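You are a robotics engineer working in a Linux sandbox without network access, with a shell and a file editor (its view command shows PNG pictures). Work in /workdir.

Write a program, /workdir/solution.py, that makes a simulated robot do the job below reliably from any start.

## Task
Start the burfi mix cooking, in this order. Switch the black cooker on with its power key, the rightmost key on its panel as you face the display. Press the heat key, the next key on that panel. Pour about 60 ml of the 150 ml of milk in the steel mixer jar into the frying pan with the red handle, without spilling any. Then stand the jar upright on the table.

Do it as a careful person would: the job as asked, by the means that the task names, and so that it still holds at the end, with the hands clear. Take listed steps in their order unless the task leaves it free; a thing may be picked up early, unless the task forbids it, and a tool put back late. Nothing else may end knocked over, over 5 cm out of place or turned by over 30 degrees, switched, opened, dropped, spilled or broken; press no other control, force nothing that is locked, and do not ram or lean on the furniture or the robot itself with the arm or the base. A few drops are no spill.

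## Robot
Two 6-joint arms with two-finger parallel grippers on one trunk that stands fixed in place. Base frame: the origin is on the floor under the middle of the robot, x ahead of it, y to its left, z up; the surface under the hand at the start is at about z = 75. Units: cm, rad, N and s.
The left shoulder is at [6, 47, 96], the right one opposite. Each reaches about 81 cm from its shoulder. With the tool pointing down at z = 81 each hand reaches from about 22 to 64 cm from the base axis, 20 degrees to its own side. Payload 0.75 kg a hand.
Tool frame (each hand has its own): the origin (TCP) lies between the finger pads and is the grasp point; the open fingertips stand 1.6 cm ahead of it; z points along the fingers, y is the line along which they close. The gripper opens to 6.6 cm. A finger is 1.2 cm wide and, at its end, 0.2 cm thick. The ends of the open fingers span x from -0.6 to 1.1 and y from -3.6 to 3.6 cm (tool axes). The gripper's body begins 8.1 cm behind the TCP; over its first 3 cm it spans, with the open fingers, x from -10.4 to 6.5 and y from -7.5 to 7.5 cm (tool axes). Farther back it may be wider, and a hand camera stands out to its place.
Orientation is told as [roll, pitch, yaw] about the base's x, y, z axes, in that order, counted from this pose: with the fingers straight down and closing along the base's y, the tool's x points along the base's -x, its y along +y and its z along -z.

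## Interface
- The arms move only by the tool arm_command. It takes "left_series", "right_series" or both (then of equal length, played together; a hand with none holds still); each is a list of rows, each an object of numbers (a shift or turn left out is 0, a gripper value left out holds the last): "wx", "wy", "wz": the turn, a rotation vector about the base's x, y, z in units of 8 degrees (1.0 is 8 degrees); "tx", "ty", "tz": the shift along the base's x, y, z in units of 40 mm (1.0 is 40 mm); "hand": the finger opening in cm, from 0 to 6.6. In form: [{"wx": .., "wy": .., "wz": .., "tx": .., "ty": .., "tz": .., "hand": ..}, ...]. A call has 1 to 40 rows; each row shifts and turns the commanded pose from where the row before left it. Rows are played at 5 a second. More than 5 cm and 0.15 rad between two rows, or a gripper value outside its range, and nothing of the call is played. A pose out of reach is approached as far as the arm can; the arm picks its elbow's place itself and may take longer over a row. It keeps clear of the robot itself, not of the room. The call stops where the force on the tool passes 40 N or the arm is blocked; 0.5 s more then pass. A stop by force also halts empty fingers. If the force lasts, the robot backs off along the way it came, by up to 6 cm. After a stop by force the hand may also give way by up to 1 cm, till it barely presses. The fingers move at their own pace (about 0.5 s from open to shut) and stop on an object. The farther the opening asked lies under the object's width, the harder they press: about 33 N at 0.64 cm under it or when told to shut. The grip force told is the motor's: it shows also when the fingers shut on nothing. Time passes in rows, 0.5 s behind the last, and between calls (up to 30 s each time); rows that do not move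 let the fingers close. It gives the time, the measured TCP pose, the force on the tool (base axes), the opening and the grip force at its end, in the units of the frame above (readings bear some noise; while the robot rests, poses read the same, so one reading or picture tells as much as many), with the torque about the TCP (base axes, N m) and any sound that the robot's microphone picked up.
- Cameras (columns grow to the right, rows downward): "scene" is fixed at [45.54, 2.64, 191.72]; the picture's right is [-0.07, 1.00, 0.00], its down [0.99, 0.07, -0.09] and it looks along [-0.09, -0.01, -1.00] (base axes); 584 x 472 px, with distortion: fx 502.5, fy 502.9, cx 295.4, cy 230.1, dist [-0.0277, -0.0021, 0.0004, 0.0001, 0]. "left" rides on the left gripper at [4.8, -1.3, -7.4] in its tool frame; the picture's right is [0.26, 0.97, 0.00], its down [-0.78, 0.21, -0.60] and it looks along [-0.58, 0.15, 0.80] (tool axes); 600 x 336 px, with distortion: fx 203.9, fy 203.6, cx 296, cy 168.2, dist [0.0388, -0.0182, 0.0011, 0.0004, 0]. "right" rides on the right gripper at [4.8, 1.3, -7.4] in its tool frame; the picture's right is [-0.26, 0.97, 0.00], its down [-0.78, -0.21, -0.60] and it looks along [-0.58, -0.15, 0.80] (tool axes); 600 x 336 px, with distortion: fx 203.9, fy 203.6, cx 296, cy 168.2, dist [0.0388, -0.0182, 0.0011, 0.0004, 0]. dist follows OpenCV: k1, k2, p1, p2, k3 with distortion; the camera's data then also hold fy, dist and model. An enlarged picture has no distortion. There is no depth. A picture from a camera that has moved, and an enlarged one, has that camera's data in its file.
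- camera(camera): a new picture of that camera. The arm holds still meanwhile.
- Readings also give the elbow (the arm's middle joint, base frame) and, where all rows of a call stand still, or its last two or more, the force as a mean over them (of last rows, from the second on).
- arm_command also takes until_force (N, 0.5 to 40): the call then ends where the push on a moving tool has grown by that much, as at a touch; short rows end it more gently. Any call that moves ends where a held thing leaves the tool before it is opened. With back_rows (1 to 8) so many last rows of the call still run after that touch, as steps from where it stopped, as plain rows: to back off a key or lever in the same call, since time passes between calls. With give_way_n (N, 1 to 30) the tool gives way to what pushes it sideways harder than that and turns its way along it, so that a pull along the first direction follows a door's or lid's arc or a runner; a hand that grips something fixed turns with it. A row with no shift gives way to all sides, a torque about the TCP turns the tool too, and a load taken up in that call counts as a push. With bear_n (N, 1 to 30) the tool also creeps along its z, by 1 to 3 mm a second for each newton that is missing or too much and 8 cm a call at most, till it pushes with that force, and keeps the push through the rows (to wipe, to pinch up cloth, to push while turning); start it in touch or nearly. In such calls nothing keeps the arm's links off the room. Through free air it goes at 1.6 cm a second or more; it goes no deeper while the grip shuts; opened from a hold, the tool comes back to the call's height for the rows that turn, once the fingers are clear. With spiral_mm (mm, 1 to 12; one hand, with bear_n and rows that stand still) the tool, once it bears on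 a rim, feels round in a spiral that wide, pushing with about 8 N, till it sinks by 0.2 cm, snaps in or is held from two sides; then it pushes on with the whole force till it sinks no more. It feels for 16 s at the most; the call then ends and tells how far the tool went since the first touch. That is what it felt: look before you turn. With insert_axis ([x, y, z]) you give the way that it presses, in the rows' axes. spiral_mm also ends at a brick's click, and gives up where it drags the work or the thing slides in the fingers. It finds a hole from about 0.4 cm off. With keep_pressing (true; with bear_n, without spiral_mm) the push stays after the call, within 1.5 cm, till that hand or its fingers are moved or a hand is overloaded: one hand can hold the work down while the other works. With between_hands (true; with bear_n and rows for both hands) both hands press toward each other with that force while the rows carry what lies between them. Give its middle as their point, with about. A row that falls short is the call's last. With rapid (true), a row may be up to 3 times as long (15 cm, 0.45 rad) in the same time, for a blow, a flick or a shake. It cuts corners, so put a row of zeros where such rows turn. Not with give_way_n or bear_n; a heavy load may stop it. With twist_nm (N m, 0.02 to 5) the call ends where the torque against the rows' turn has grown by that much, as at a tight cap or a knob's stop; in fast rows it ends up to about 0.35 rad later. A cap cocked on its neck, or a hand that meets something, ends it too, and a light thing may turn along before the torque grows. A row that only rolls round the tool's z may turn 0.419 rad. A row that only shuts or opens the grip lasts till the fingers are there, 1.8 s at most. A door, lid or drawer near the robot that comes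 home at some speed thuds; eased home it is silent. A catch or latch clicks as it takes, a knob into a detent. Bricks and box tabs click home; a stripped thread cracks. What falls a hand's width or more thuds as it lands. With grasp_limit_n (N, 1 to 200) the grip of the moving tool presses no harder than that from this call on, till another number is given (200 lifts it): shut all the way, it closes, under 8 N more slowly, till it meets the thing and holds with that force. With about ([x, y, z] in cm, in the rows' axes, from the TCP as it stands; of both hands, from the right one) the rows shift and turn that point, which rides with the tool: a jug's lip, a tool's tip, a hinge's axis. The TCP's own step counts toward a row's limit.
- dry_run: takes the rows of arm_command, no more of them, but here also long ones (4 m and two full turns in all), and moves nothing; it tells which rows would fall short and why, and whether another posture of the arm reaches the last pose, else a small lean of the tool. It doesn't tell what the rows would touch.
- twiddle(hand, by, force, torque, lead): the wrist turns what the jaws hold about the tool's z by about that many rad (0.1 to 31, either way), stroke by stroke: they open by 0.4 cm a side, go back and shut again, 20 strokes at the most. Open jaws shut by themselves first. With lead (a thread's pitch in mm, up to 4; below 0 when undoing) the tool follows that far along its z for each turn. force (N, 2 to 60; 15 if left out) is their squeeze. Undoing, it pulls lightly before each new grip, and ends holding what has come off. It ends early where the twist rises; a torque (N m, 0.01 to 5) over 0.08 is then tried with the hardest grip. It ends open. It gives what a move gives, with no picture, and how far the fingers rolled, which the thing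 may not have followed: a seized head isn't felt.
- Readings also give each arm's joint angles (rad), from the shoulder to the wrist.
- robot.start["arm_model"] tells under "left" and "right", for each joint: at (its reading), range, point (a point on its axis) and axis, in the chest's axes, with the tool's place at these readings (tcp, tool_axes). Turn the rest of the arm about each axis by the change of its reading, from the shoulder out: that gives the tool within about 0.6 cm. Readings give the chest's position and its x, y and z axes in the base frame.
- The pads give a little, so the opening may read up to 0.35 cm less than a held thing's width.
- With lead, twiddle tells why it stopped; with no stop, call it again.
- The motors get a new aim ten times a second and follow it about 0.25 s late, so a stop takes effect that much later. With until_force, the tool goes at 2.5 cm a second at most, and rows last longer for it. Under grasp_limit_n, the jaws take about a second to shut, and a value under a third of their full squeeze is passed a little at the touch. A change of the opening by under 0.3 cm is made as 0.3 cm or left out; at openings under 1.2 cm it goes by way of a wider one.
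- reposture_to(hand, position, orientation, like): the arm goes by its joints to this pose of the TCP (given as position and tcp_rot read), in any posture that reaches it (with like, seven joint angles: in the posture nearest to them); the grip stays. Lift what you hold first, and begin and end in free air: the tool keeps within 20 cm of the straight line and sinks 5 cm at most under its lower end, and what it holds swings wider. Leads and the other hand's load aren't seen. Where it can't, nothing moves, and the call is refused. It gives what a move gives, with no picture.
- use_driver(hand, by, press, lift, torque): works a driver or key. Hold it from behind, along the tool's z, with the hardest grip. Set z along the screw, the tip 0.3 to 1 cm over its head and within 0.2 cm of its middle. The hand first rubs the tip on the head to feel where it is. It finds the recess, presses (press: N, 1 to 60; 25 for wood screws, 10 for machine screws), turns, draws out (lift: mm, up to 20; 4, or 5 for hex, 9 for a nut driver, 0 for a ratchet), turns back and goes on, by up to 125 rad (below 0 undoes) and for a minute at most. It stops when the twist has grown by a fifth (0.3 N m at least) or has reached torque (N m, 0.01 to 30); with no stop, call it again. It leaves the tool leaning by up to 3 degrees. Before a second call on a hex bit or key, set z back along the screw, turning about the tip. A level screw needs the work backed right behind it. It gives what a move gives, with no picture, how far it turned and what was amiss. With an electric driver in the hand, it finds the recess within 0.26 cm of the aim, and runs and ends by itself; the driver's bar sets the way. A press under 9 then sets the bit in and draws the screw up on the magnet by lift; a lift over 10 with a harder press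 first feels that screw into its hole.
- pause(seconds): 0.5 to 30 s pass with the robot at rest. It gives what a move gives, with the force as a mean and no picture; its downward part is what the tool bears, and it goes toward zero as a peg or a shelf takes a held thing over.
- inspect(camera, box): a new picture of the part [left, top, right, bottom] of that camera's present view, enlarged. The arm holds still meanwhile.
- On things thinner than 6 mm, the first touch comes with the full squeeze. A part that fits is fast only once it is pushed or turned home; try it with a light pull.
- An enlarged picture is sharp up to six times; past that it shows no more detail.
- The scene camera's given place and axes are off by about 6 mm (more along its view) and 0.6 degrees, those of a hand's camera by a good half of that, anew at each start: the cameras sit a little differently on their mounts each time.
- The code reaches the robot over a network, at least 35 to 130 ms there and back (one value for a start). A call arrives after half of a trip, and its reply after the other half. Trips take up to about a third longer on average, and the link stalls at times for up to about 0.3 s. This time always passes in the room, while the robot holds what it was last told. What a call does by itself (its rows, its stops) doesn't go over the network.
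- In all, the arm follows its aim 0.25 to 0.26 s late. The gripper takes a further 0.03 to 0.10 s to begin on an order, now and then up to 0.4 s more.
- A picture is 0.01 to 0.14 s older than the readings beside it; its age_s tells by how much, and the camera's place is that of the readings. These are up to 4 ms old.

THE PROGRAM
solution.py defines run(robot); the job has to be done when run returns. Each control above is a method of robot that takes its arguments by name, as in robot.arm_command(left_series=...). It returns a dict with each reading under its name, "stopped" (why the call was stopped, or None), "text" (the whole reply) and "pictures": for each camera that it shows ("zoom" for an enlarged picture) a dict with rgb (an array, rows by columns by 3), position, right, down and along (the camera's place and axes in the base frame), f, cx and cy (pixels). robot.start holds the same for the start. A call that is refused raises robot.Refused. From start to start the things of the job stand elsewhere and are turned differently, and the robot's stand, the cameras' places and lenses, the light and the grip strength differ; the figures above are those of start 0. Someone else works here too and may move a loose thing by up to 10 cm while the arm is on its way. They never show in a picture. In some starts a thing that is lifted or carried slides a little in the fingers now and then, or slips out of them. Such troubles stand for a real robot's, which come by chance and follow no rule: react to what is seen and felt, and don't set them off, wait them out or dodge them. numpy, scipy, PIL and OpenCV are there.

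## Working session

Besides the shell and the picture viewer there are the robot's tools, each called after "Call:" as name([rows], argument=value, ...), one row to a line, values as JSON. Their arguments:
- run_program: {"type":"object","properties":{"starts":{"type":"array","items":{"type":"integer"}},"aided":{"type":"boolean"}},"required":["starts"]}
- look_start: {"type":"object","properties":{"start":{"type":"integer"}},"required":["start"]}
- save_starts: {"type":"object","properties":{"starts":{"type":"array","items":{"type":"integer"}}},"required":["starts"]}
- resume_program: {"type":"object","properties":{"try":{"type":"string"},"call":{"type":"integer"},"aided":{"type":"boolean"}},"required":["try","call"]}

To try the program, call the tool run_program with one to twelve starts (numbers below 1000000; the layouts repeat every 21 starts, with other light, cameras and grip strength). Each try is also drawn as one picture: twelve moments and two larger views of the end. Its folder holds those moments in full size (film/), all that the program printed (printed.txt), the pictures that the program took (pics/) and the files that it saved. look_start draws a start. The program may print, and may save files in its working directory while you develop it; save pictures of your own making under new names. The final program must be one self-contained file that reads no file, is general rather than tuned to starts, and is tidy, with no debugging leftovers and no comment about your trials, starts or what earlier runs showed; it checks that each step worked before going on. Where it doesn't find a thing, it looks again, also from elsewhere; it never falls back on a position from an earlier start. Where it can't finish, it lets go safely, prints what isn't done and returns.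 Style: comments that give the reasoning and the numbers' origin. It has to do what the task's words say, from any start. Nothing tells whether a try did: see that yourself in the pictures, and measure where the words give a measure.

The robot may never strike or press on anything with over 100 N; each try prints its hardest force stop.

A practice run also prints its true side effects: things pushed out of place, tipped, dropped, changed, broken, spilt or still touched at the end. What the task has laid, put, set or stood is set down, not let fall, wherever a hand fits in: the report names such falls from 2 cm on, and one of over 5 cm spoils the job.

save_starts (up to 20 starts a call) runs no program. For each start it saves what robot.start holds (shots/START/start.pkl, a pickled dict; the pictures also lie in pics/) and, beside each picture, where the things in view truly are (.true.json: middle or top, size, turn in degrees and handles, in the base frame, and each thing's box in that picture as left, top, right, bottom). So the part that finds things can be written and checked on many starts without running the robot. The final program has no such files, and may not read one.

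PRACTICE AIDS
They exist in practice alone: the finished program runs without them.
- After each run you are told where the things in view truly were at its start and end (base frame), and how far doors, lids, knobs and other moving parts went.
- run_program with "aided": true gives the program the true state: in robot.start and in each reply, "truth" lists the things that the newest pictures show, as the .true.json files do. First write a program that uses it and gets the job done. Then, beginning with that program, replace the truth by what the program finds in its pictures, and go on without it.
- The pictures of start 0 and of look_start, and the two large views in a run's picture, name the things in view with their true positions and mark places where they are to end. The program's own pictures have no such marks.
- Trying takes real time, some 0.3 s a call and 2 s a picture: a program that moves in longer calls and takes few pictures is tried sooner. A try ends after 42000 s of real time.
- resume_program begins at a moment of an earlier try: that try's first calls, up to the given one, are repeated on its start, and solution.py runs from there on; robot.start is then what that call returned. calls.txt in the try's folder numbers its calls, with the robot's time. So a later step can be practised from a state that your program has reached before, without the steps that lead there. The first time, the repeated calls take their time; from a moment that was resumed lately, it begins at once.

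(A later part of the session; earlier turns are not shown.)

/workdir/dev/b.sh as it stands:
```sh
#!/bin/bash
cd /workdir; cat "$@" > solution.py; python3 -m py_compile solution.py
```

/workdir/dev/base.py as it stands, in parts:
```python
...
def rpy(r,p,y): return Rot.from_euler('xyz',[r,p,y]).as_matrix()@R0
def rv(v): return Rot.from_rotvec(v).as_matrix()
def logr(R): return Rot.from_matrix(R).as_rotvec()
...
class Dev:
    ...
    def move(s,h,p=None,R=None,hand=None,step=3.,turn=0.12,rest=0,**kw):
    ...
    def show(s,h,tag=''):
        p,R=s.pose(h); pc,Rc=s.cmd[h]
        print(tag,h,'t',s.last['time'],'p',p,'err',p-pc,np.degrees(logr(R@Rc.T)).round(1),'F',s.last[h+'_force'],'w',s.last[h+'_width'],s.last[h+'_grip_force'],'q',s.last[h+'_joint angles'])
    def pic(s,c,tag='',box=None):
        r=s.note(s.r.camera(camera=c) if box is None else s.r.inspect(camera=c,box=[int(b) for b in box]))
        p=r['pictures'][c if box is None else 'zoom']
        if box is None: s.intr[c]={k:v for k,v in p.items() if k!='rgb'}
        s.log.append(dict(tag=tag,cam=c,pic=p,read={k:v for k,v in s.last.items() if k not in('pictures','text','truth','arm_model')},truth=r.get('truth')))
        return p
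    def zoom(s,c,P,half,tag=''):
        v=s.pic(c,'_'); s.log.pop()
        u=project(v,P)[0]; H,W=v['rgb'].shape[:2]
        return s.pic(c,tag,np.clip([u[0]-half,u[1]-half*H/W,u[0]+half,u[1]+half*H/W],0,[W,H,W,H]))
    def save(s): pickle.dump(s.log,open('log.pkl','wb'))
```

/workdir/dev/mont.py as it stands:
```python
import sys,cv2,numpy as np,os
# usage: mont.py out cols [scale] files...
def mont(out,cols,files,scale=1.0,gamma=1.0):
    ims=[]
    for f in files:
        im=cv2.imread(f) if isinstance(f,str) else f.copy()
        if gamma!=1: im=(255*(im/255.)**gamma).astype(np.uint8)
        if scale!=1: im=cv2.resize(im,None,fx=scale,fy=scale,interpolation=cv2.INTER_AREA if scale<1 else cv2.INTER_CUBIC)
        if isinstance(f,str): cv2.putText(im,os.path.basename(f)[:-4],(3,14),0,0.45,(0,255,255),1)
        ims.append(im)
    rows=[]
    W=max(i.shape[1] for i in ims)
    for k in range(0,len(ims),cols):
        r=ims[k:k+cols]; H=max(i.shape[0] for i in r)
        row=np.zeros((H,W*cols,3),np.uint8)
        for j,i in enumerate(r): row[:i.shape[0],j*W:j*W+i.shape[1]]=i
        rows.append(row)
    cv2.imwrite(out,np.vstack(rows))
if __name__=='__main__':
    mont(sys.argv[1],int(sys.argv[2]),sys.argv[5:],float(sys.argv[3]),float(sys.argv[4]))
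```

Call:
run_program(starts=[0], aided=true)

```text
start 0: the program ran to its end; ended at 42 s after 38 calls; force stops 0; side effects: none; picture: runs/004_start0/film.png
truly, at the start (base frame, cm): power key middle [31.5, -17.5, 81.1], slid to -0.0 (shut 0.0, open 0.0); heat key middle [31.5, -15.2, 81.1], slid to -0.0 (shut 0.0, open 0.0); mixer jar middle [27.9, 24.8, 80.1], turned 78.0 degrees; frying pan middle [52.8, -3.2, 85.4], turned 41.0 degrees; plus key middle [31.5, 5.2, 81.1], slid to -0.0 (shut 0.0, open 0.0); minus key middle [31.5, 7.5, 81.1], slid to -0.0 (shut 0.0, open 0.0); ghee lump middle [46.2, -27.2, 76.3]; checked towel middle [30.5, -34.2, 75.4], its own corners [[36.2, -44.8, 75.1], [35.9, -22.4, 75.1], [24.0, -24.0, 76.3], [24.4, -45.9, 75.7]], 34% lying open; flowered plate middle [48.7, -29.1, 76.0], turned 90.0 degrees; polythene sheet middle [52.3, -26.7, 76.4], its own corners [[58.5, -30.9, 77.1], [51.3, -19.4, 77.6], [51.4, -20.7, 77.7], [56.8, -30.8, 79.7]], 44% lying open; induction cooker middle [48.2, -5.0, 78.1], turned 90.0 degrees; steel tumbler middle [30.5, -56.0, 80.0], turned 90.0 degrees; peanut bowl middle [49.0, -50.5, 77.1], turned 90.0 degrees
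truly, at the end (base frame, cm): power key middle [31.5, -17.5, 81.1], slid to -0.0 (shut 0.0, open 0.0); heat key middle [31.5, -15.2, 81.1], slid to -0.0 (shut 0.0, open 0.0); mixer jar middle [27.9, 24.8, 80.1], turned 78.0 degrees; frying pan middle [52.8, -3.2, 85.4], turned 41.0 degrees; speed knob middle [28.4, 52.7, 80.0], turned to 0.0 degrees (shut 0.0, open 120.0); mixer jar lid middle [27.8, 42.5, 76.9], turned 90.0 degrees; mixer grinder middle [33.4, 61.3, 81.6], turned -30.0 degrees; wooden paddle middle [38.2, 41.2, 75.5], turned 90.0 degrees; checked towel middle [30.5, -34.2, 75.4], its own corners [[36.2, -44.8, 75.1], [35.9, -22.4, 75.1], [24.0, -24.0, 76.3], [24.4, -45.9, 75.7]], 34% lying open; burfi portion middle [46.8, 44.9, 77.1]; ghee lump middle [46.2, -27.2, 76.3]; plus key middle [31.5, 5.2, 81.1], slid to -0.0 (shut 0.0, open 0.0); induction cooker middle [48.2, -5.0, 78.1], turned 90.0 degrees; minus key middle [31.5, 7.5, 81.1], slid to -0.0 (shut 0.0, open 0.0); flowered plate middle [48.7, -29.1, 76.0], turned 90.0 degrees; polythene sheet middle [52.3, -26.7, 76.4], its own corners [[58.5, -30.9, 77.1], [51.3, -19.4, 77.6], [51.4, -20.7, 77.7], [56.8, -30.8, 79.7]], 44% lying open
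truly, parts that move: power key slides from 0 (shut) to 0 (open) mm: -0 at the start, -0 to -0 on the way, -0 at the end; heat key slides from 0 (shut) to 0 (open) mm: -0 at the start, -0 to -0 on the way, -0 at the end; plus key slides from 0 (shut) to 0 (open) mm: -0 at the start, -0 to -0 on the way, -0 at the end; minus key slides from 0 (shut) to 0 (open) mm: -0 at the start, -0 to -0 on the way, -0 at the end; speed knob turns from 0 (shut) to 120 (open) degrees: 0 at the start, 0 to 0 on the way, 0 at the end
4.8] w 0.0 22.3 q [0.799, 0.063, 0.0, 1.684, -0.002, 1.386, 0.798]
+1mm x right t 5.3 p [ 32.18 -20.12 100.3 ] err [-0.02 -0.12  0.3 ] [ 0.2 -0.4  0.1] F [1.0, 1.6, 3.7] w 0.0 22.2 q [0.799, 0.063, 0.0, 1.684, -0.002, 1.386, 0.798]
+1mm x right t 6.2 p [ 32.18 -20.12 100.3 ] err [-0.12 -0.12  0.3 ] [ 0.2 -0.4  0.1] F [-2.5, -2.3, 2.2] w 0.0 22.8 q [0.801, 0.063, 0.0, 1.684, -0.002, 1.386, 0.798]
+1mm x right t 7.0 p [ 32.26 -20.2  100.3 ] err [-0.14 -0.2   0.3 ] [ 0.2 -0.4  0.2] F [-5.8, -5.2, 0.2] w 0.0 22.5 q [0.798, 0.063, 0.0, 1.684, -0.002, 1.386, 0.794]
-1mm y right t 7.8 p [ 32.34 -20.26 100.3 ] err [-0.06 -0.16  0.3 ] [ 0.2 -0.4  0.2] F [0.0, 1.0, 3.9] w 0.0 22.8 q [0.794, 0.063, 0.0, 1.684, -0.002, 1.386, 0.791]
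-1mm y right t 8.6 p [ 32.3  -20.3  100.24] err [-0.1  -0.1   0.24] [ 0.1 -0.4  0.2] F [4.5, 5.0, 5.5] w 0.0 22.1 q [0.794, 0.063, 0.0, 1.686, -0.002, 1.386, 0.791]
-1mm y right t 9.4 p [ 32.3  -20.3  100.24] err [-0.1   0.    0.24] [ 0.1 -0.4  0.2] F [3.9, 5.7, 6.2] w 0.0 22.7 q [0.794, 0.063, 0.0, 1.686, -0.002, 1.386, 0.791]
-1mm y right t 10.3 p [ 32.27 -20.42 100.12] err [-0.13 -0.02  0.12] [-0.1 -0.2  0.2] F [4.8, 8.3, 5.9] w 0.0 22.9 q [0.792, 0.063, 0.0, 1.691, -0.002, 1.386, 0.789]
 right t 12.3 p [ 31.85 -10.3   97.94] err [-0.15 -0.3  -0.06] [ 0.  -0.2  0.1] F [-10.3, -14.8, -6.3] w 0.0 22.4 q [0.958, 0.323, 0.0, 1.401, -0.002, 1.414, 0.956]
 left t 16.9 p [30.82  6.29 98.11] err [-0.18  0.29 -0.89] [ 1.2  2.3 -0.5] F [11.0, -13.2, 0.3] w 6.59 0.0 q [0.86, 0.168, 0.0, 1.733, 0.525, 0.876, -0.703]
 left t 27.8 p [ 27.94  25.02 100.04] err [ 0.04  0.22 -0.06] [-0.2  0.5 -0.4] F [9.4, -11.2, 0.9] w 6.59 0.0 q [0.782, -0.134, 0.0, 1.925, 0.009, 1.358, 0.771]
 left t 30.0 p [30.73 25.12 92.18] err [-0.17  0.32  1.08] [-1.1 -0.4 -0.1] F [-0.3, -2.9, 6.3] w 6.59 0.0 q [0.719, 0.003, 0.0, 2.047, 0.012, 1.073, 0.71]
 left t 35.6 p [24.9  44.06 91.04] err [0.   0.26 0.94] [-0.5  0.7 -0.6] F [-2.2, -2.8, 2.7] w 6.59 0.1 q [-0.34, -0.318, 0.0, 2.525, 0.511, 1.183, -2.105]
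 right t 37.8 p [ 31.7  -17.9   89.59] err [ 0.2  -0.4   0.79] [ 0.5 -0.8  0. ] F [2.9, 2.1, 6.3] w 0.0 23.1 q [0.848, 0.216, 0.0, 1.859, -0.005, 1.052, 0.85]
 right t 39.3 p [ 31.67 -17.85  87.13] err [ 0.17 -0.35  0.83] [ 0.5 -0.8  0. ] F [3.4, 2.2, 6.4] w 0.0 22.2 q [0.852, 0.258, 0.0, 1.89, -0.005, 0.979, 0.852]
 right t 40.9 p [ 31.63 -17.7   85.49] err [ 0.13 -0.2   0.69] [ 0.5 -0.8  0. ] F [3.3, 1.7, 6.2] w 0.0 22.3 q [0.853, 0.291, 0.0, 1.906, -0.005, 0.93, 0.855]
```

```bash
cd /workdir; head -6 runs/004_start0/printed.txt; ls runs/004_start0; cat > dev/showlog.py <<'E'
import sys,pickle,cv2,numpy as np,glob
sys.path.insert(0,'/workdir/dev')
from mont import mont
def load(run): return pickle.load(open(glob.glob(f'/workdir/runs/{run}*/log.pkl')[0],'rb'))
if __name__=='__main__':
    L=load(sys.argv[1]); cols=int(sys.argv[2]); sc=float(sys.argv[3]); g=float(sys.argv[4])
    idx=[int(a) for a in sys.argv[5:]] or range(len(L))
    ims=[]
    for i in idx:
        im=L[i]['pic']['rgb'][:,:,::-1].copy(); im=(255*(im/255.)**g).astype(np.uint8)
        if sc!=1: im=cv2.resize(im,None,fx=sc,fy=sc,interpolation=cv2.INTER_AREA if sc<1 else cv2.INTER_CUBIC)
        cv2.putText(im,f"{i} {L[i]['tag']}",(3,14),0,0.45,(0,255,255),1); ims.append(im)
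    mont('/workdir/view/a.png',cols,ims)
E
python3 dev/showlog.py 004 3 1 0.6
```

```text
a right t 1.2 p [ 32.2  -20.14 100.43] err [ 0.2  -0.14  0.43] [ 0.2 -0.4  0.1] F [4.8, 3.5, 7.0] w 0.0 22.6 q [0.799, 0.063, 0.0, 1.681, -0.002, 1.393, 0.798]
still right t 2.0 p [ 32.18 -20.12 100.3 ] err [ 0.18 -0.12  0.3 ] [ 0.2 -0.4  0.1] F [5.6, 4.1, 6.2] w 0.0 22.8 q [0.799, 0.063, 0.0, 1.684, -0.002, 1.386, 0.798]
still right t 2.9 p [ 32.18 -20.12 100.3 ] err [ 0.18 -0.12  0.3 ] [ 0.2 -0.4  0.1] F [4.5, 3.7, 6.6] w 0.0 22.3 q [0.799, 0.063, 0.0, 1.684, -0.002, 1.386, 0.798]
still right t 3.7 p [ 32.18 -20.12 100.3 ] err [ 0.18 -0.12  0.3 ] [ 0.2 -0.4  0.1] F [5.2, 3.1, 6.0] w 0.0 22.0 q [0.799, 0.063, 0.0, 1.684, -0.002, 1.386, 0.798]
+1mm x right t 4.5 p [ 32.18 -20.12 100.3 ] err [ 0.08 -0.12  0.3 ] [ 0.2 -0.4  0.1] F [1.3, 1.8, 4.8] w 0.0 22.3 q [0.799, 0.063, 0.0, 1.684, -0.002, 1.386, 0.798]
+1mm x right t 5.3 p [ 32.18 -20.12 100.3 ] err [-0.02 -0.12  0.3 ] [ 0.2 -0.4  0.1] F [1.0, 1.6, 3.7] w 0.0 22.2 q [0.799, 0.063, 0.0, 1.684, -0.002, 1.386, 0.798]
calls.txt
film
film.png
log.pkl
pics
printed.txt
solution.py
```

View /workdir/view/a.png

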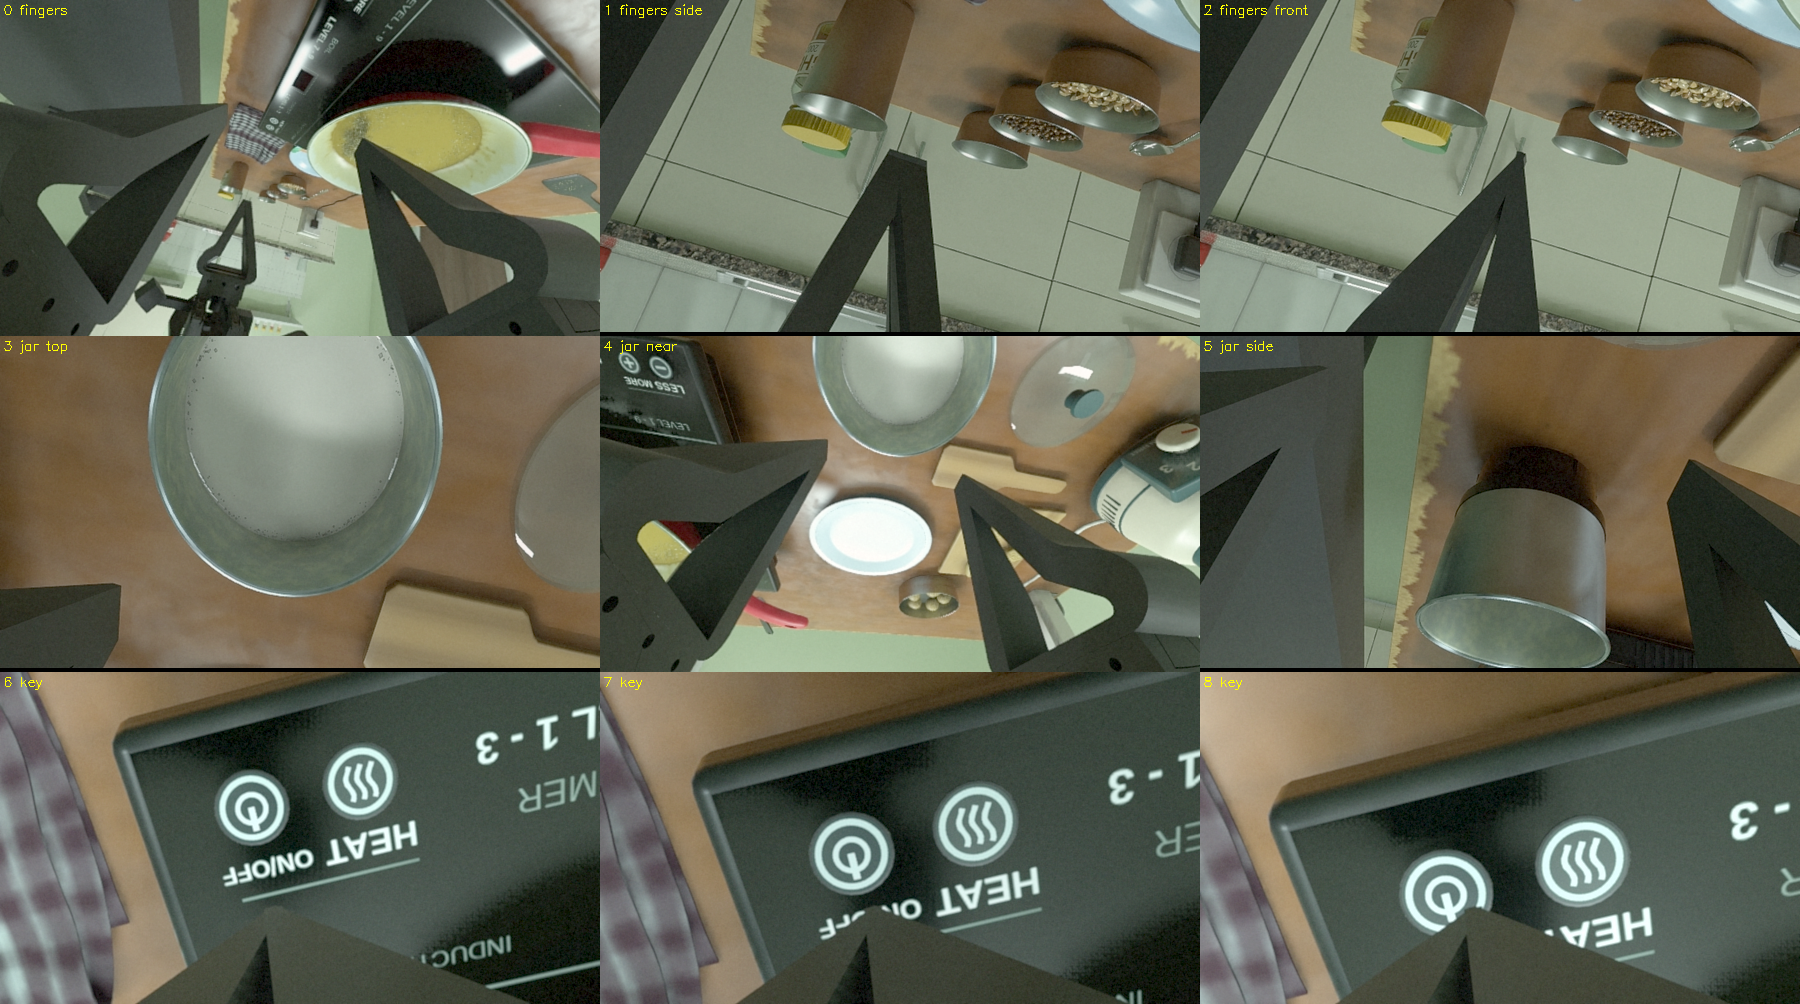

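```bash
cd /workdir; cat > dev/kin.py <<'E'
import sys; sys.path.insert(0,'/workdir/dev')
from base import *
import json
from scipy.optimize import least_squares
def truth(s):
    T={}
    for c in ['scene','left','right']:
        for t in json.load(open(f'/workdir/shots/{s}/pics/000_{c}.true.json'))['things']: T[t['name']]=t
    return T
def start(s): return pickle.load(open(f'/workdir/shots/{s}/start.pkl','rb'))
AM=start(0)['arm_model']
def fk(h,q):
    m=AM[h]; R=np.eye(3); t=np.zeros(3); pts=[]
    for i in range(7):
        a=np.array(m['axis'][i]); p=np.array(m['point'][i]); pts.append(R@p+t+[0,0,96])
        Ri=rv(a*(q[i]-m['at'][i])); t=R@(p-Ri@p)+t; R=R@Ri
    return R@np.array(m['tcp'])+t+[0,0,96], R@np.array(m['tool_axes']).T, pts
def ik(h,p,R,q0=None):
    q0=np.array(AM[h]['at'] if q0 is None else q0); I=[0,1,3,4,5,6]
    def f(x):
        q=q0.copy(); q[I]=x; pp,RR,_=fk(h,q); return np.r_[pp-p,20*logr(RR@R.T)]
    r=least_squares(f,q0[I]); q=q0.copy(); q[I]=r.x
    return q,np.linalg.norm(r.fun)
def bowl(t):
    y=np.radians(t['yaw']); c,s=np.cos(y),np.sin(y); o=np.array([-5.75,-1.05])
    return np.array(t['centre'][:2])+[c*o[0]-s*o[1],s*o[0]+c*o[1]]
if __name__=='__main__':
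    for s in range(21):
        T=truth(s); b=bowl(T['frying pan']); hk=np.array(T['heat key']['centre'][:2]); hd=np.array(T['frying pan']['handles'][0][:2])
        v=b-[6,47]
        print(s,b.round(1),'rel cooker',(b-T['induction cooker']['centre'][:2]).round(1),'D',np.hypot(*v).round(1),'az',np.degrees(np.arctan2(v[1],v[0])).round(),'to heat',np.linalg.norm(b-hk).round(1),'handle dir',np.degrees(np.arctan2(*(hd-b)[::-1])).round(),'hd-heat',(hd-hk).round(1))
E
python3 dev/kin.py
cat > dev/e2.py <<'E'
def run(robot):
    d=Dev(robot)
    jar=np.array(d.truth['mixer jar']['centre']); key=np.array(d.truth['power key']['handles'][0])
    t=d.truth['frying pan']; y=np.radians(t['yaw'])
    pan=np.r_[t['centre'][:2],0]+rv([0,0,y])@[-5.75,-1.05,0]
    d.move('right',[30,-32,104],rpy(0,0,0.5))
    top=jar+[0,0,5.1]
    d.move('left',top+[-6,-2,13],rpy(0,0,0),rest=2); d.zoom('left',top,110,'jar 1')
    d.move('left',top+[-4,-2,7],rpy(0,0,0),rest=2); d.zoom('left',top,130,'jar 2')
    d.move('left',top+[0,-4.9,4],rpy(0,0,0),rest=2); d.pic('left','above')
    d.move('left',top+[0,-4.9,-2.3],rpy(0,0,0),step=1,rest=2); d.show('left'); d.pic('left','down')
    d.move('left',hand=0,rest=4); d.show('left','shut'); d.pic('left','shut')
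    d.move('left',d.cmd['left'][0]+[0,0,18],step=1.5,rest=3); d.show('left','lifted'); d.pic('left','lifted',[270,0,600,240]); print(d.truth['mixer jar'])
    LIP=np.array([0,9.8,-1.5])
    def pose(th,lipz):
        R=rv([0,-np.radians(th),0]); R=rv([0,0,-0.2])@R@rpy(0,0,np.pi/2)
        return np.r_[pan[0]-2,pan[1],lipz]-R@LIP,R
    p,R=pose(0,102); d.move('left',p,R,step=2,turn=0.08); d.show('left','over')
    for th,z in ((20,101),(40,97),(50,94),(56,93),(59,92),(62,92),(64,92),(66,92),(68,92),(70,92),(72,92)):
        p,R=pose(th,z); r=d.move('left',p,R,step=1,turn=0.05,rest=8); d.show('left',str(th)); j=d.truth['mixer jar']; print('   ',j['centre'],j.get('tilt'),[l for l in r['text'].split('\n') if not l.startswith(('left_','right_','time','chest','left j','right j'))])
        d.pic('left',f'{th}',[270,0,600,240]); print('   ',d.truth['mixer jar'])
        if th in(56,66,72): d.zoom('scene',np.r_[pan[:2],88],90,f'scene {th}')
    for th,z in ((50,94),(20,101),(0,102)):
        p,R=pose(th,z); d.move('left',p,R,step=1,turn=0.05)
    d.move('left',rest=5); d.pic('left','upright',[270,0,600,240])
    d.move('left',top+[0,-4.9,16],rpy(0,0,0),step=2,turn=0.08)
    d.move('left',top+[0,-4.9,1],step=1.5,rest=2); d.show('left')
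    for k in range(10):
        d.move('left',d.cmd['left'][0]-[0,0,0.4],rest=2); d.show('left','lower')
    d.move('left',hand=4,rest=3)
    d.move('left',top+[0,-4.9,6],step=1.5)
    d.move('left',top+[-4,-2,7],rpy(0,0,0),hand=6.6,rest=2); d.zoom('left',top,130,'jar after')
    d.zoom('scene',np.r_[pan[:2],88],90,'scene end')
    d.save()
E
dev/b.sh dev/base.py dev/e2.py
```

```text
0 [49.1 -7.8] rel cooker [ 0.9 -2.8] D 69.7 az -52.0 to heat 19.2 handle dir 72.0 hd-heat [24.3 27.9]
1 [41.7  3.8] rel cooker [-6.5  3.8] D 56.0 az -50.0 to heat 17.4 handle dir -41.0 hd-heat [26.5  0. ]
2 [48.5  9.7] rel cooker [-4.7  4.7] D 56.5 az -41.0 to heat 19.1 handle dir -32.0 hd-heat [30.2  3.4]
3 [48.1 -2.9] rel cooker [-0.1 -2.9] D 65.3 az -50.0 to heat 18.1 handle dir 57.0 hd-heat [28.3 25.3]
4 [43.  4.] rel cooker [-5.2  4. ] D 56.7 az -49.0 to heat 18.3 handle dir -33.0 hd-heat [29.5  2.4]
5 [46.9  5.1] rel cooker [-1.3  5.1] D 58.6 az -46.0 to heat 21.7 handle dir -17.0 hd-heat [36.  9.]
6 [48.3  1.1] rel cooker [ 0.1 -3.9] D 62.4 az -47.0 to heat 17.9 handle dir 19.0 hd-heat [37.  13.3]
7 [47.4  3.7] rel cooker [-5.8  3.7] D 59.9 az -46.0 to heat 17.7 handle dir -66.0 hd-heat [19.8 -5.7]
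8 [55.7  3.8] rel cooker [2.5 3.8] D 65.8 az -41.0 to heat 23.8 handle dir -80.0 hd-heat [22.9 -7.1]
9 [41.6 13.1] rel cooker [-6.6  8.1] D 49.1 az -44.0 to heat 21.0 handle dir -74.0 hd-heat [16.1 -2.4]
10 [53.4 11. ] rel cooker [5.2 6. ] D 59.5 az -37.0 to heat 27.3 handle dir -155.0 hd-heat [2.5 7.1]
11 [51.8  4.2] rel cooker [3.6 9.2] D 62.7 az -43.0 to heat 28.0 handle dir -56.0 hd-heat [32.3  1.6]
12 [47.8  8.5] rel cooker [-5.4  3.5] D 56.9 az -43.0 to heat 17.7 handle dir 38.0 hd-heat [28.2 27. ]
13 [55.8  7.1] rel cooker [7.6 7.1] D 63.8 az -39.0 to heat 29.8 handle dir -85.0 hd-heat [26.3 -4. ]
14 [50.3  5. ] rel cooker [2.1 5. ] D 61.0 az -43.0 to heat 24.2 handle dir 32.0 hd-heat [37.  26.6]
15 [44.   9.6] rel cooker [-4.2  4.6] D 53.4 az -45.0 to heat 19.4 handle dir 6.0 hd-heat [33.9 17.1]
16 [54.7  8.8] rel cooker [6.5 3.8] D 61.9 az -38.0 to heat 27.0 handle dir -56.0 hd-heat [35.1 -3.9]
17 [39.1 -0.5] rel cooker [-9.1  4.5] D 57.8 az -55.0 to heat 16.6 handle dir -37.0 hd-heat [24.7  1.8]
18 [48.8  2.5] rel cooker [0.6 2.5] D 61.7 az -46.0 to heat 21.4 handle dir 20.0 hd-heat [37.6 19.9]
19 [50.5  1.1] rel cooker [2.3 1.1] D 63.9 az -46.0 to heat 22.1 handle dir -121.0 hd-heat [ 7.9 -7.1]
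20 [53.8  5.5] rel cooker [0.6 5.5] D 63.3 az -41.0 to heat 23.3 handle dir 27.0 hd-heat [36.4 25.5]
```

Call:
run_program(starts=[0], aided=true)

```text
start 0: the program ran to its end; ended at 80 s after 68 calls; force stops 6, the hardest at 54 N; side effects: spilled 66 ml or g; spilled 66 ml, and the words allow no drop; mixer jar is still touched; something was spilt; picture: runs/005_start0/film.png
truly, at the start (base frame, cm): power key middle [31.5, -17.5, 81.1], slid to -0.0 (shut 0.0, open 0.0); heat key middle [31.5, -15.2, 81.1], slid to -0.0 (shut 0.0, open 0.0); mixer jar middle [27.9, 24.8, 80.1], turned 78.0 degrees; frying pan middle [52.8, -3.2, 85.4], turned 41.0 degrees; plus key middle [31.5, 5.2, 81.1], slid to -0.0 (shut 0.0, open 0.0); minus key middle [31.5, 7.5, 81.1], slid to -0.0 (shut 0.0, open 0.0); ghee lump middle [46.2, -27.2, 76.3]; checked towel middle [30.5, -34.2, 75.4], its own corners [[36.2, -44.8, 75.1], [35.9, -22.4, 75.1], [24.0, -24.0, 76.3], [24.4, -45.9, 75.7]], 34% lying open; flowered plate middle [48.7, -29.1, 76.0], turned 90.0 degrees; polythene sheet middle [52.3, -26.7, 76.4], its own corners [[58.5, -30.9, 77.1], [51.3, -19.4, 77.6], [51.4, -20.7, 77.7], [56.8, -30.8, 79.7]], 44% lying open; induction cooker middle [48.2, -5.0, 78.1], turned 90.0 degrees; steel tumbler middle [30.5, -56.0, 80.0], turned 90.0 degrees; peanut bowl middle [49.0, -50.5, 77.1], turned 90.0 degrees
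truly, at the end (base frame, cm): power key middle [31.5, -17.5, 81.1], slid to -0.0 (shut 0.0, open 0.0); heat key middle [31.5, -15.2, 81.1], slid to -0.0 (shut 0.0, open 0.0); mixer jar middle [22.2, 35.3, 80.1], turned 3.0 degrees; frying pan middle [52.9, -3.1, 85.4], turned 43.0 degrees; grinding rotor middle [22.2, 35.3, 79.0], turned to -1.2 degrees (shut 0.0, open 360.0); minus key middle [31.4, 7.5, 81.1], slid to -0.0 (shut 0.0, open 0.0); plus key middle [31.5, 5.2, 81.1], slid to -0.0 (shut 0.0, open 0.0); mixer jar lid middle [27.9, 42.6, 76.9], turned 90.0 degrees; wooden paddle middle [38.2, 41.2, 75.5], turned 90.0 degrees; checked towel middle [30.5, -34.2, 75.3], its own corners [[36.2, -44.8, 75.1], [35.9, -22.4, 75.1], [24.0, -24.0, 76.3], [24.4, -45.9, 75.6]], 34% lying open; ghee lump middle [46.2, -27.2, 76.3]; speed knob middle [28.4, 52.7, 80.0], turned to 0.0 degrees (shut 0.0, open 120.0); flowered plate middle [48.7, -29.1, 76.0], turned 90.0 degrees; white plate middle [54.9, 25.5, 76.0], turned 90.0 degrees; steel tumbler middle [30.5, -56.0, 80.0], turned 90.0 degrees; burfi portion middle [46.8, 44.9, 77.1]
truly, parts that move: power key slides from 0 (shut) to 0 (open) mm: -0 at the start, -0 to -0 on the way, -0 at the end; heat key slides from 0 (shut) to 0 (open) mm: -0 at the start, -0 to -0 on the way, -0 at the end; plus key slides from 0 (shut) to 0 (open) mm: -0 at the start, -0 to -0 on the way, -0 at the end; minus key slides from 0 (shut) to 0 (open) mm: -0 at the start, -0 to -0 on the way, -0 at the end; speed knob turns from 0 (shut) to 120 (open) degrees: 0 at the start, 0 to 0 on the way, 0 at the end; grinding rotor turns from 0 (shut) to 360 (open) degrees: -1.2 at the start, -1.2 to -1.2 on the way, -1.2 at the end
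d): the force on the tool passed its limit at 54 N (the readings are from after the stop); the commanded pose is now the measured one
 left t 60.2 p [15.38 32.24 90.47] err [0. 0. 0.] [0. 0. 0.] F [-3.0, -1.7, 10.1] w 0.41 32.7 q [0.983, -0.574, 0.0, 2.635, 0.024, 0.965, 0.347]
lower left t 61.5 p [15.42 32.39 90.93] err [0.04 0.15 0.86] [0.1 0.4 0.4] F [0.0, 0.3, 15.5] w 0.37 33.0 q [0.969, -0.585, 0.0, 2.623, 0.031, 0.993, 0.339]
lower left t 62.7 p [15.35 32.37 90.72] err [-0.03  0.13  1.05] [-0.2  0.3  0.5] F [-3.6, 5.4, 25.7] w 0.37 32.4 q [0.969, -0.585, 0.0, 2.632, 0.033, 0.979, 0.34]
STOPPED stopped in row 3 (left hand): the force on the tool passed its limit at 40 N (the readings are from after the stop); the commanded pose is now the measured one
lower left t 63.9 p [15.37 32.34 90.67] err [0. 0. 0.] [0. 0. 0.] F [-2.4, 4.3, 12.1] w 0.41 32.8 q [0.974, -0.59, 0.0, 2.637, 0.03, 0.97, 0.349]
lower left t 65.1 p [15.38 32.34 90.67] err [0.01 0.   0.4 ] [-0.  -0.   0.1] F [-2.8, 7.0, 23.9] w 0.41 33.1 q [0.974, -0.59, 0.0, 2.637, 0.03, 0.97, 0.351]
lower left t 66.3 p [15.34 32.35 90.47] err [-0.03  0.01  0.6 ] [-0.1 -0.2  0.3] F [-4.1, 7.1, 34.0] w 0.41 33.3 q [0.976, -0.59, 0.0, 2.646, 0.028, 0.958, 0.356]
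STOPPED stopped in row 3 (left hand): the force on the tool passed its limit at 40 N (the readings are from after the stop); the commanded pose is now the measured one
lower left t 67.3 p [15.45 32.29 90.52] err [0. 0. 0.] [0. 0. 0.] F [-4.8, 3.5, 13.8] w 0.41 33.2 q [0.976, -0.595, 0.0, 2.646, 0.026, 0.953, 0.356]
lower left t 68.6 p [15.47 32.3  90.5 ] err [0.02 0.01 0.38] [-0.3  0.   0.1] F [-2.7, 6.3, 30.0] w 0.41 33.4 q [0.97, -0.595, 0.0, 2.648, 0.031, 0.951, 0.353]
STOPPED stopped in row 3 (left hand): the force on the tool passed its limit at 40 N (the readings are from after the stop); the commanded pose is now the measured one
lower left t 69.6 p [15.46 32.32 90.52] err [0. 0. 0.] [0. 0. 0.] F [-3.3, 5.7, 13.8] w 0.41 33.0 q [0.974, -0.604, 0.0, 2.651, 0.026, 0.946, 0.367]
lower left t 70.9 p [15.46 32.32 90.52] err [0.  0.  0.4] [0.  0.  0.1] F [-5.0, 8.7, 29.5] w 0.41 32.8 q [0.976, -0.604, 0.0, 2.651, 0.026, 0.946, 0.367]
STOPPED stopped in row 3 (left hand): the force on the tool passed its limit at 40 N (the readings are from after the stop); the commanded pose is now the measured one
lower left t 71.9 p [15.5  32.32 90.55] err [0. 0. 0.] [0. 0. 0.] F [-5.9, 4.1, 13.4] w 0.41 33.1 q [0.972, -0.607, 0.0, 2.655, 0.026, 0.941, 0.367]
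```

```bash
cd /workdir; grep -v "^    {" runs/005_start0/printed.txt | head -40 | cut -c1-260; python3 dev/showlog.py 005 4 0.75 0.7
```

```text
 left t 10.2 p [27.86 20.12 83.83] err [-0.04  0.22  0.93] [-0.9 -0.3 -0.2] F [0.9, -1.5, 5.8] w 6.59 0.0 q [0.885, 0.213, 0.0, 2.098, 0.009, 0.815, 0.874]
shut left t 12.3 p [27.83 20.42 83.69] err [-0.07  0.52  0.79] [-0.5 -0.4 -0.3] F [-3.8, 6.5, 9.6] w 0.33 33.0 q [0.883, 0.213, 0.0, 2.105, 0.0, 0.813, 0.876]
lifted left t 16.1 p [27.86 20.22 99.83] err [-0.04  0.32 -1.07] [0.9 1.4 0.1] F [1.8, -2.9, -13.1] w 0.26 32.6 q [0.881, -0.005, 0.0, 1.785, 0.009, 1.391, 0.881]
{'name': 'mixer jar', 'centre': [28.3, 24.3, 96.0], 'size': [10.1, 10.1, 10.2], 'yaw': 77.0, 'tilt': 4, 'foot_top_z': [90.5, 101.5]}
over left t 19.1 p [ 42.01   5.03 100.51] err [-14.744  14.742   0.01 ] [  0.5  -0.  -39.5] F [-11.1, 11.2, -7.4] w 0.26 32.8 q [0.864, 0.913, 0.0, 0.288, -0.007, 1.943, 1.541]
STOPPED stopped in row 3 (left hand): the force on the tool passed its limit at 40 N (the readings are from after the stop); the commanded pose is now the measured one
20 left t 20.2 p [42.3   4.81 96.01] err [0. 0. 0.] [0. 0. 0.] F [-17.4, 21.2, -10.4] w 0.26 33.0 q [0.878, 0.885, 0.0, 0.499, -0.051, 1.798, 1.552]
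    [39.8, 7.6, 92.0] 8 ['stops so far: 1, the hardest at 40 N', 'stopped in row 3 (left hand): the force on the tool passed its limit at 40 N (the readings are from after the stop); the commanded pose is now the measured one']
40 left t 21.6 p [43.82  3.46 96.88] err [-11.632  12.908  -5.27 ] [ 21.4  31.5 -32.5] F [-5.9, 8.1, -2.9] w 0.26 33.3 q [0.878, 0.998, 0.0, 0.248, -0.066, 1.854, 1.616]
    [41.2, 5.7, 92.5] 12 ['left hand out of reach, approached as far as the arm can: row 3 (row 3: the arm is stretched; short by 0.7 cm and 0.035 rad)', 'stops so far: 1, the hardest at 40 N']
50 left t 24.7 p [43.24  3.95 95.27] err [-11.209  13.195  -5.273] [ 27.8  30.2 -29.4] F [11.2, -12.0, 8.7] w 0.3 33.0 q [0.927, 0.686, 0.0, 0.913, -0.199, 1.382, 1.7]
    [41.2, 6.0, 91.0] 16 ['stops so far: 1, the hardest at 40 N']
56 left t 27.6 p [42.87  4.24 95.17] err [-10.869  13.341  -5.116] [ 30.8  29.1 -27.3] F [11.8, -11.3, 11.9] w 0.33 33.1 q [0.955, 0.597, 0.0, 1.096, -0.293, 1.22, 1.775]
    [41.1, 6.1, 90.9] 19 ['stops so far: 1, the hardest at 40 N']
59 left t 30.6 p [42.66  4.43 95.11] err [-10.696  13.453  -4.518] [ 32.   28.6 -25.7] F [10.5, -9.0, 12.7] w 0.33 33.2 q [0.97, 0.557, 0.0, 1.182, -0.349, 1.143, 1.829]
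    [41.0, 6.1, 90.8] 20 ['stops so far: 1, the hardest at 40 N']
62 left t 33.4 p [42.21  4.61 95.15] err [-10.746  13.552  -4.799] [ 33.9  28.5 -24.2] F [9.1, -8.8, 10.5] w 0.33 32.7 q [0.991, 0.527, 0.0, 1.244, -0.41, 1.096, 1.883]
    [40.8, 6.1, 90.8] 23 ['stops so far: 1, the hardest at 40 N']
64 left t 35.9 p [41.65  4.51 95.1 ] err [-11.031  13.396  -5.051] [ 34.6  28.7 -23.2] F [9.1, -9.0, 7.9] w 0.33 32.5 q [1.011, 0.508, 0.0, 1.29, -0.449, 1.063, 1.929]
    [40.3, 5.9, 90.7] 25 ['stops so far: 1, the hardest at 40 N']
66 left t 38.5 p [41.37  4.61 95.07] err [-11.029  13.439  -5.273] [ 35.1  28.8 -22.4] F [6.9, -7.5, 6.5] w 0.33 33.0 q [1.019, 0.487, 0.0, 1.333, -0.483, 1.028, 1.969]
    [40.1, 5.8, 90.6] 27 ['stops so far: 1, the hardest at 40 N']
68 left t 41.2 p [40.93  4.61 95.03] err [-11.18   13.38   -5.494] [ 36.3  28.5 -21.5] F [8.6, -11.2, 6.7] w 0.33 33.3 q [1.038, 0.469, 0.0, 1.377, -0.536, 0.997, 2.019]
    [39.8, 5.7, 90.6] 29 ['stops so far: 1, the hardest at 40 N']
70 left t 43.8 p [40.6   4.64 94.99] err [-11.216  13.351  -5.706] [ 36.9  28.6 -20.2] F [7.6, -10.7, 4.9] w 0.33 32.7 q [1.052, 0.457, 0.0, 1.412, -0.583, 0.974, 2.072]
    [39.6, 5.7, 90.5] 31 ['stops so far: 1, the hardest at 40 N']
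72 left t 46.3 p [40.05  4.56 94.9 ] err [-11.465  13.21   -5.957] [ 37.6  28.8 -19.5] F [7.1, -13.0, 3.1] w 0.3 33.2 q [1.07, 0.443, 0.0, 1.449, -0.625, 0.951, 2.119]
    [39.1, 5.5, 90.4] 32 ['stops so far: 1, the hardest at 40 N']
STOPPED stopped in row 8 (left hand): the force on the tool passed its limit at 54 N (the readings are from after the stop); the commanded pose is now the measured one
 left t 60.2 p [15.38 32.24 90.47] err [0. 0. 0.] [0. 0. 0.] F [-3.0, -1.7, 10.1] w 0.41 32.7 q [0.983, -0.574, 0.0, 2.635, 0.024, 0.965, 0.347]
lower left t 61.5 p [15.42 32.39 90.93] err [0.04 0.15 0.86] [0.1 0.4 0.4] F [0.0, 0.3, 15.5] w 0.37 33.0 q [0.969, -0.585, 0.0, 2.623, 0.031, 0.993, 0.339]
lower left t 62.7 p [15.35 32.37 90.72] err [-0.03  0.13  1.05] [-0.2  0.3  0.5] F [-3.6, 5.4, 25.7] w 0.37 32.4 q [0.969, -0.585, 0.0, 2.632, 0.033, 0.979, 0.34]
STOPPED stopped in row 3 (left hand): the force on the tool passed its limit at 40 N (the readings are from after the stop); the commanded pose is now the measured one
lower left t 63.9 p [15.37 32.34 90.67] err [0. 0. 0.] [0. 0. 0.] F [-2.4, 4.3, 12.1] w 0.41 32.8 q [0.974, -0.59, 0.0, 2.637, 0.03, 0.97, 0.349]
lower left t 65.1 p [15.38 32.34 90.67] err [0.01 0.   0.4 ] [-0.  -0.   0.1] F [-2.8, 7.0, 23.9] w 0.41 33.1 q [0.974, -0.59, 0.0, 2.637, 0.03, 0.97, 0.351]
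lower left t 66.3 p [15.34 32.35 90.47] err [-0.03  0.01  0.6 ] [-0.1 -0.2  0.3] F [-4.1, 7.1, 34.0] w 0.41 33.3 q [0.976, -0.59, 0.0, 2.646, 0.028, 0.958, 0.356]
STOPPED stopped in row 3 (left hand): the force on the tool passed its limit at 40 N (the readings are from after the stop); the commanded pose is now the measured one
lower left t 67.3 p [15.45 32.29 90.52] err [0. 0. 0.] [0. 0. 0.] F [-4.8, 3.5, 13.8] w 0.41 33.2 q [0.976, -0.595, 0.0, 2.646, 0.026, 0.953, 0.356]
lower left t 68.6 p [15.47 32.3  90.5 ] err [0.02 0.01 0.38] [-0.3  0.   0.1] F [-2.7, 6.3, 30.0] w 0.41 33.4 q [0.97, -0.595, 0.0, 2.648, 0.031, 0.951, 0.353]
STOPPED stopped in row 3 (left hand): the force on the tool passed its limit at 40 N (the readings are from after the stop); the commanded pose is now the measured one
```

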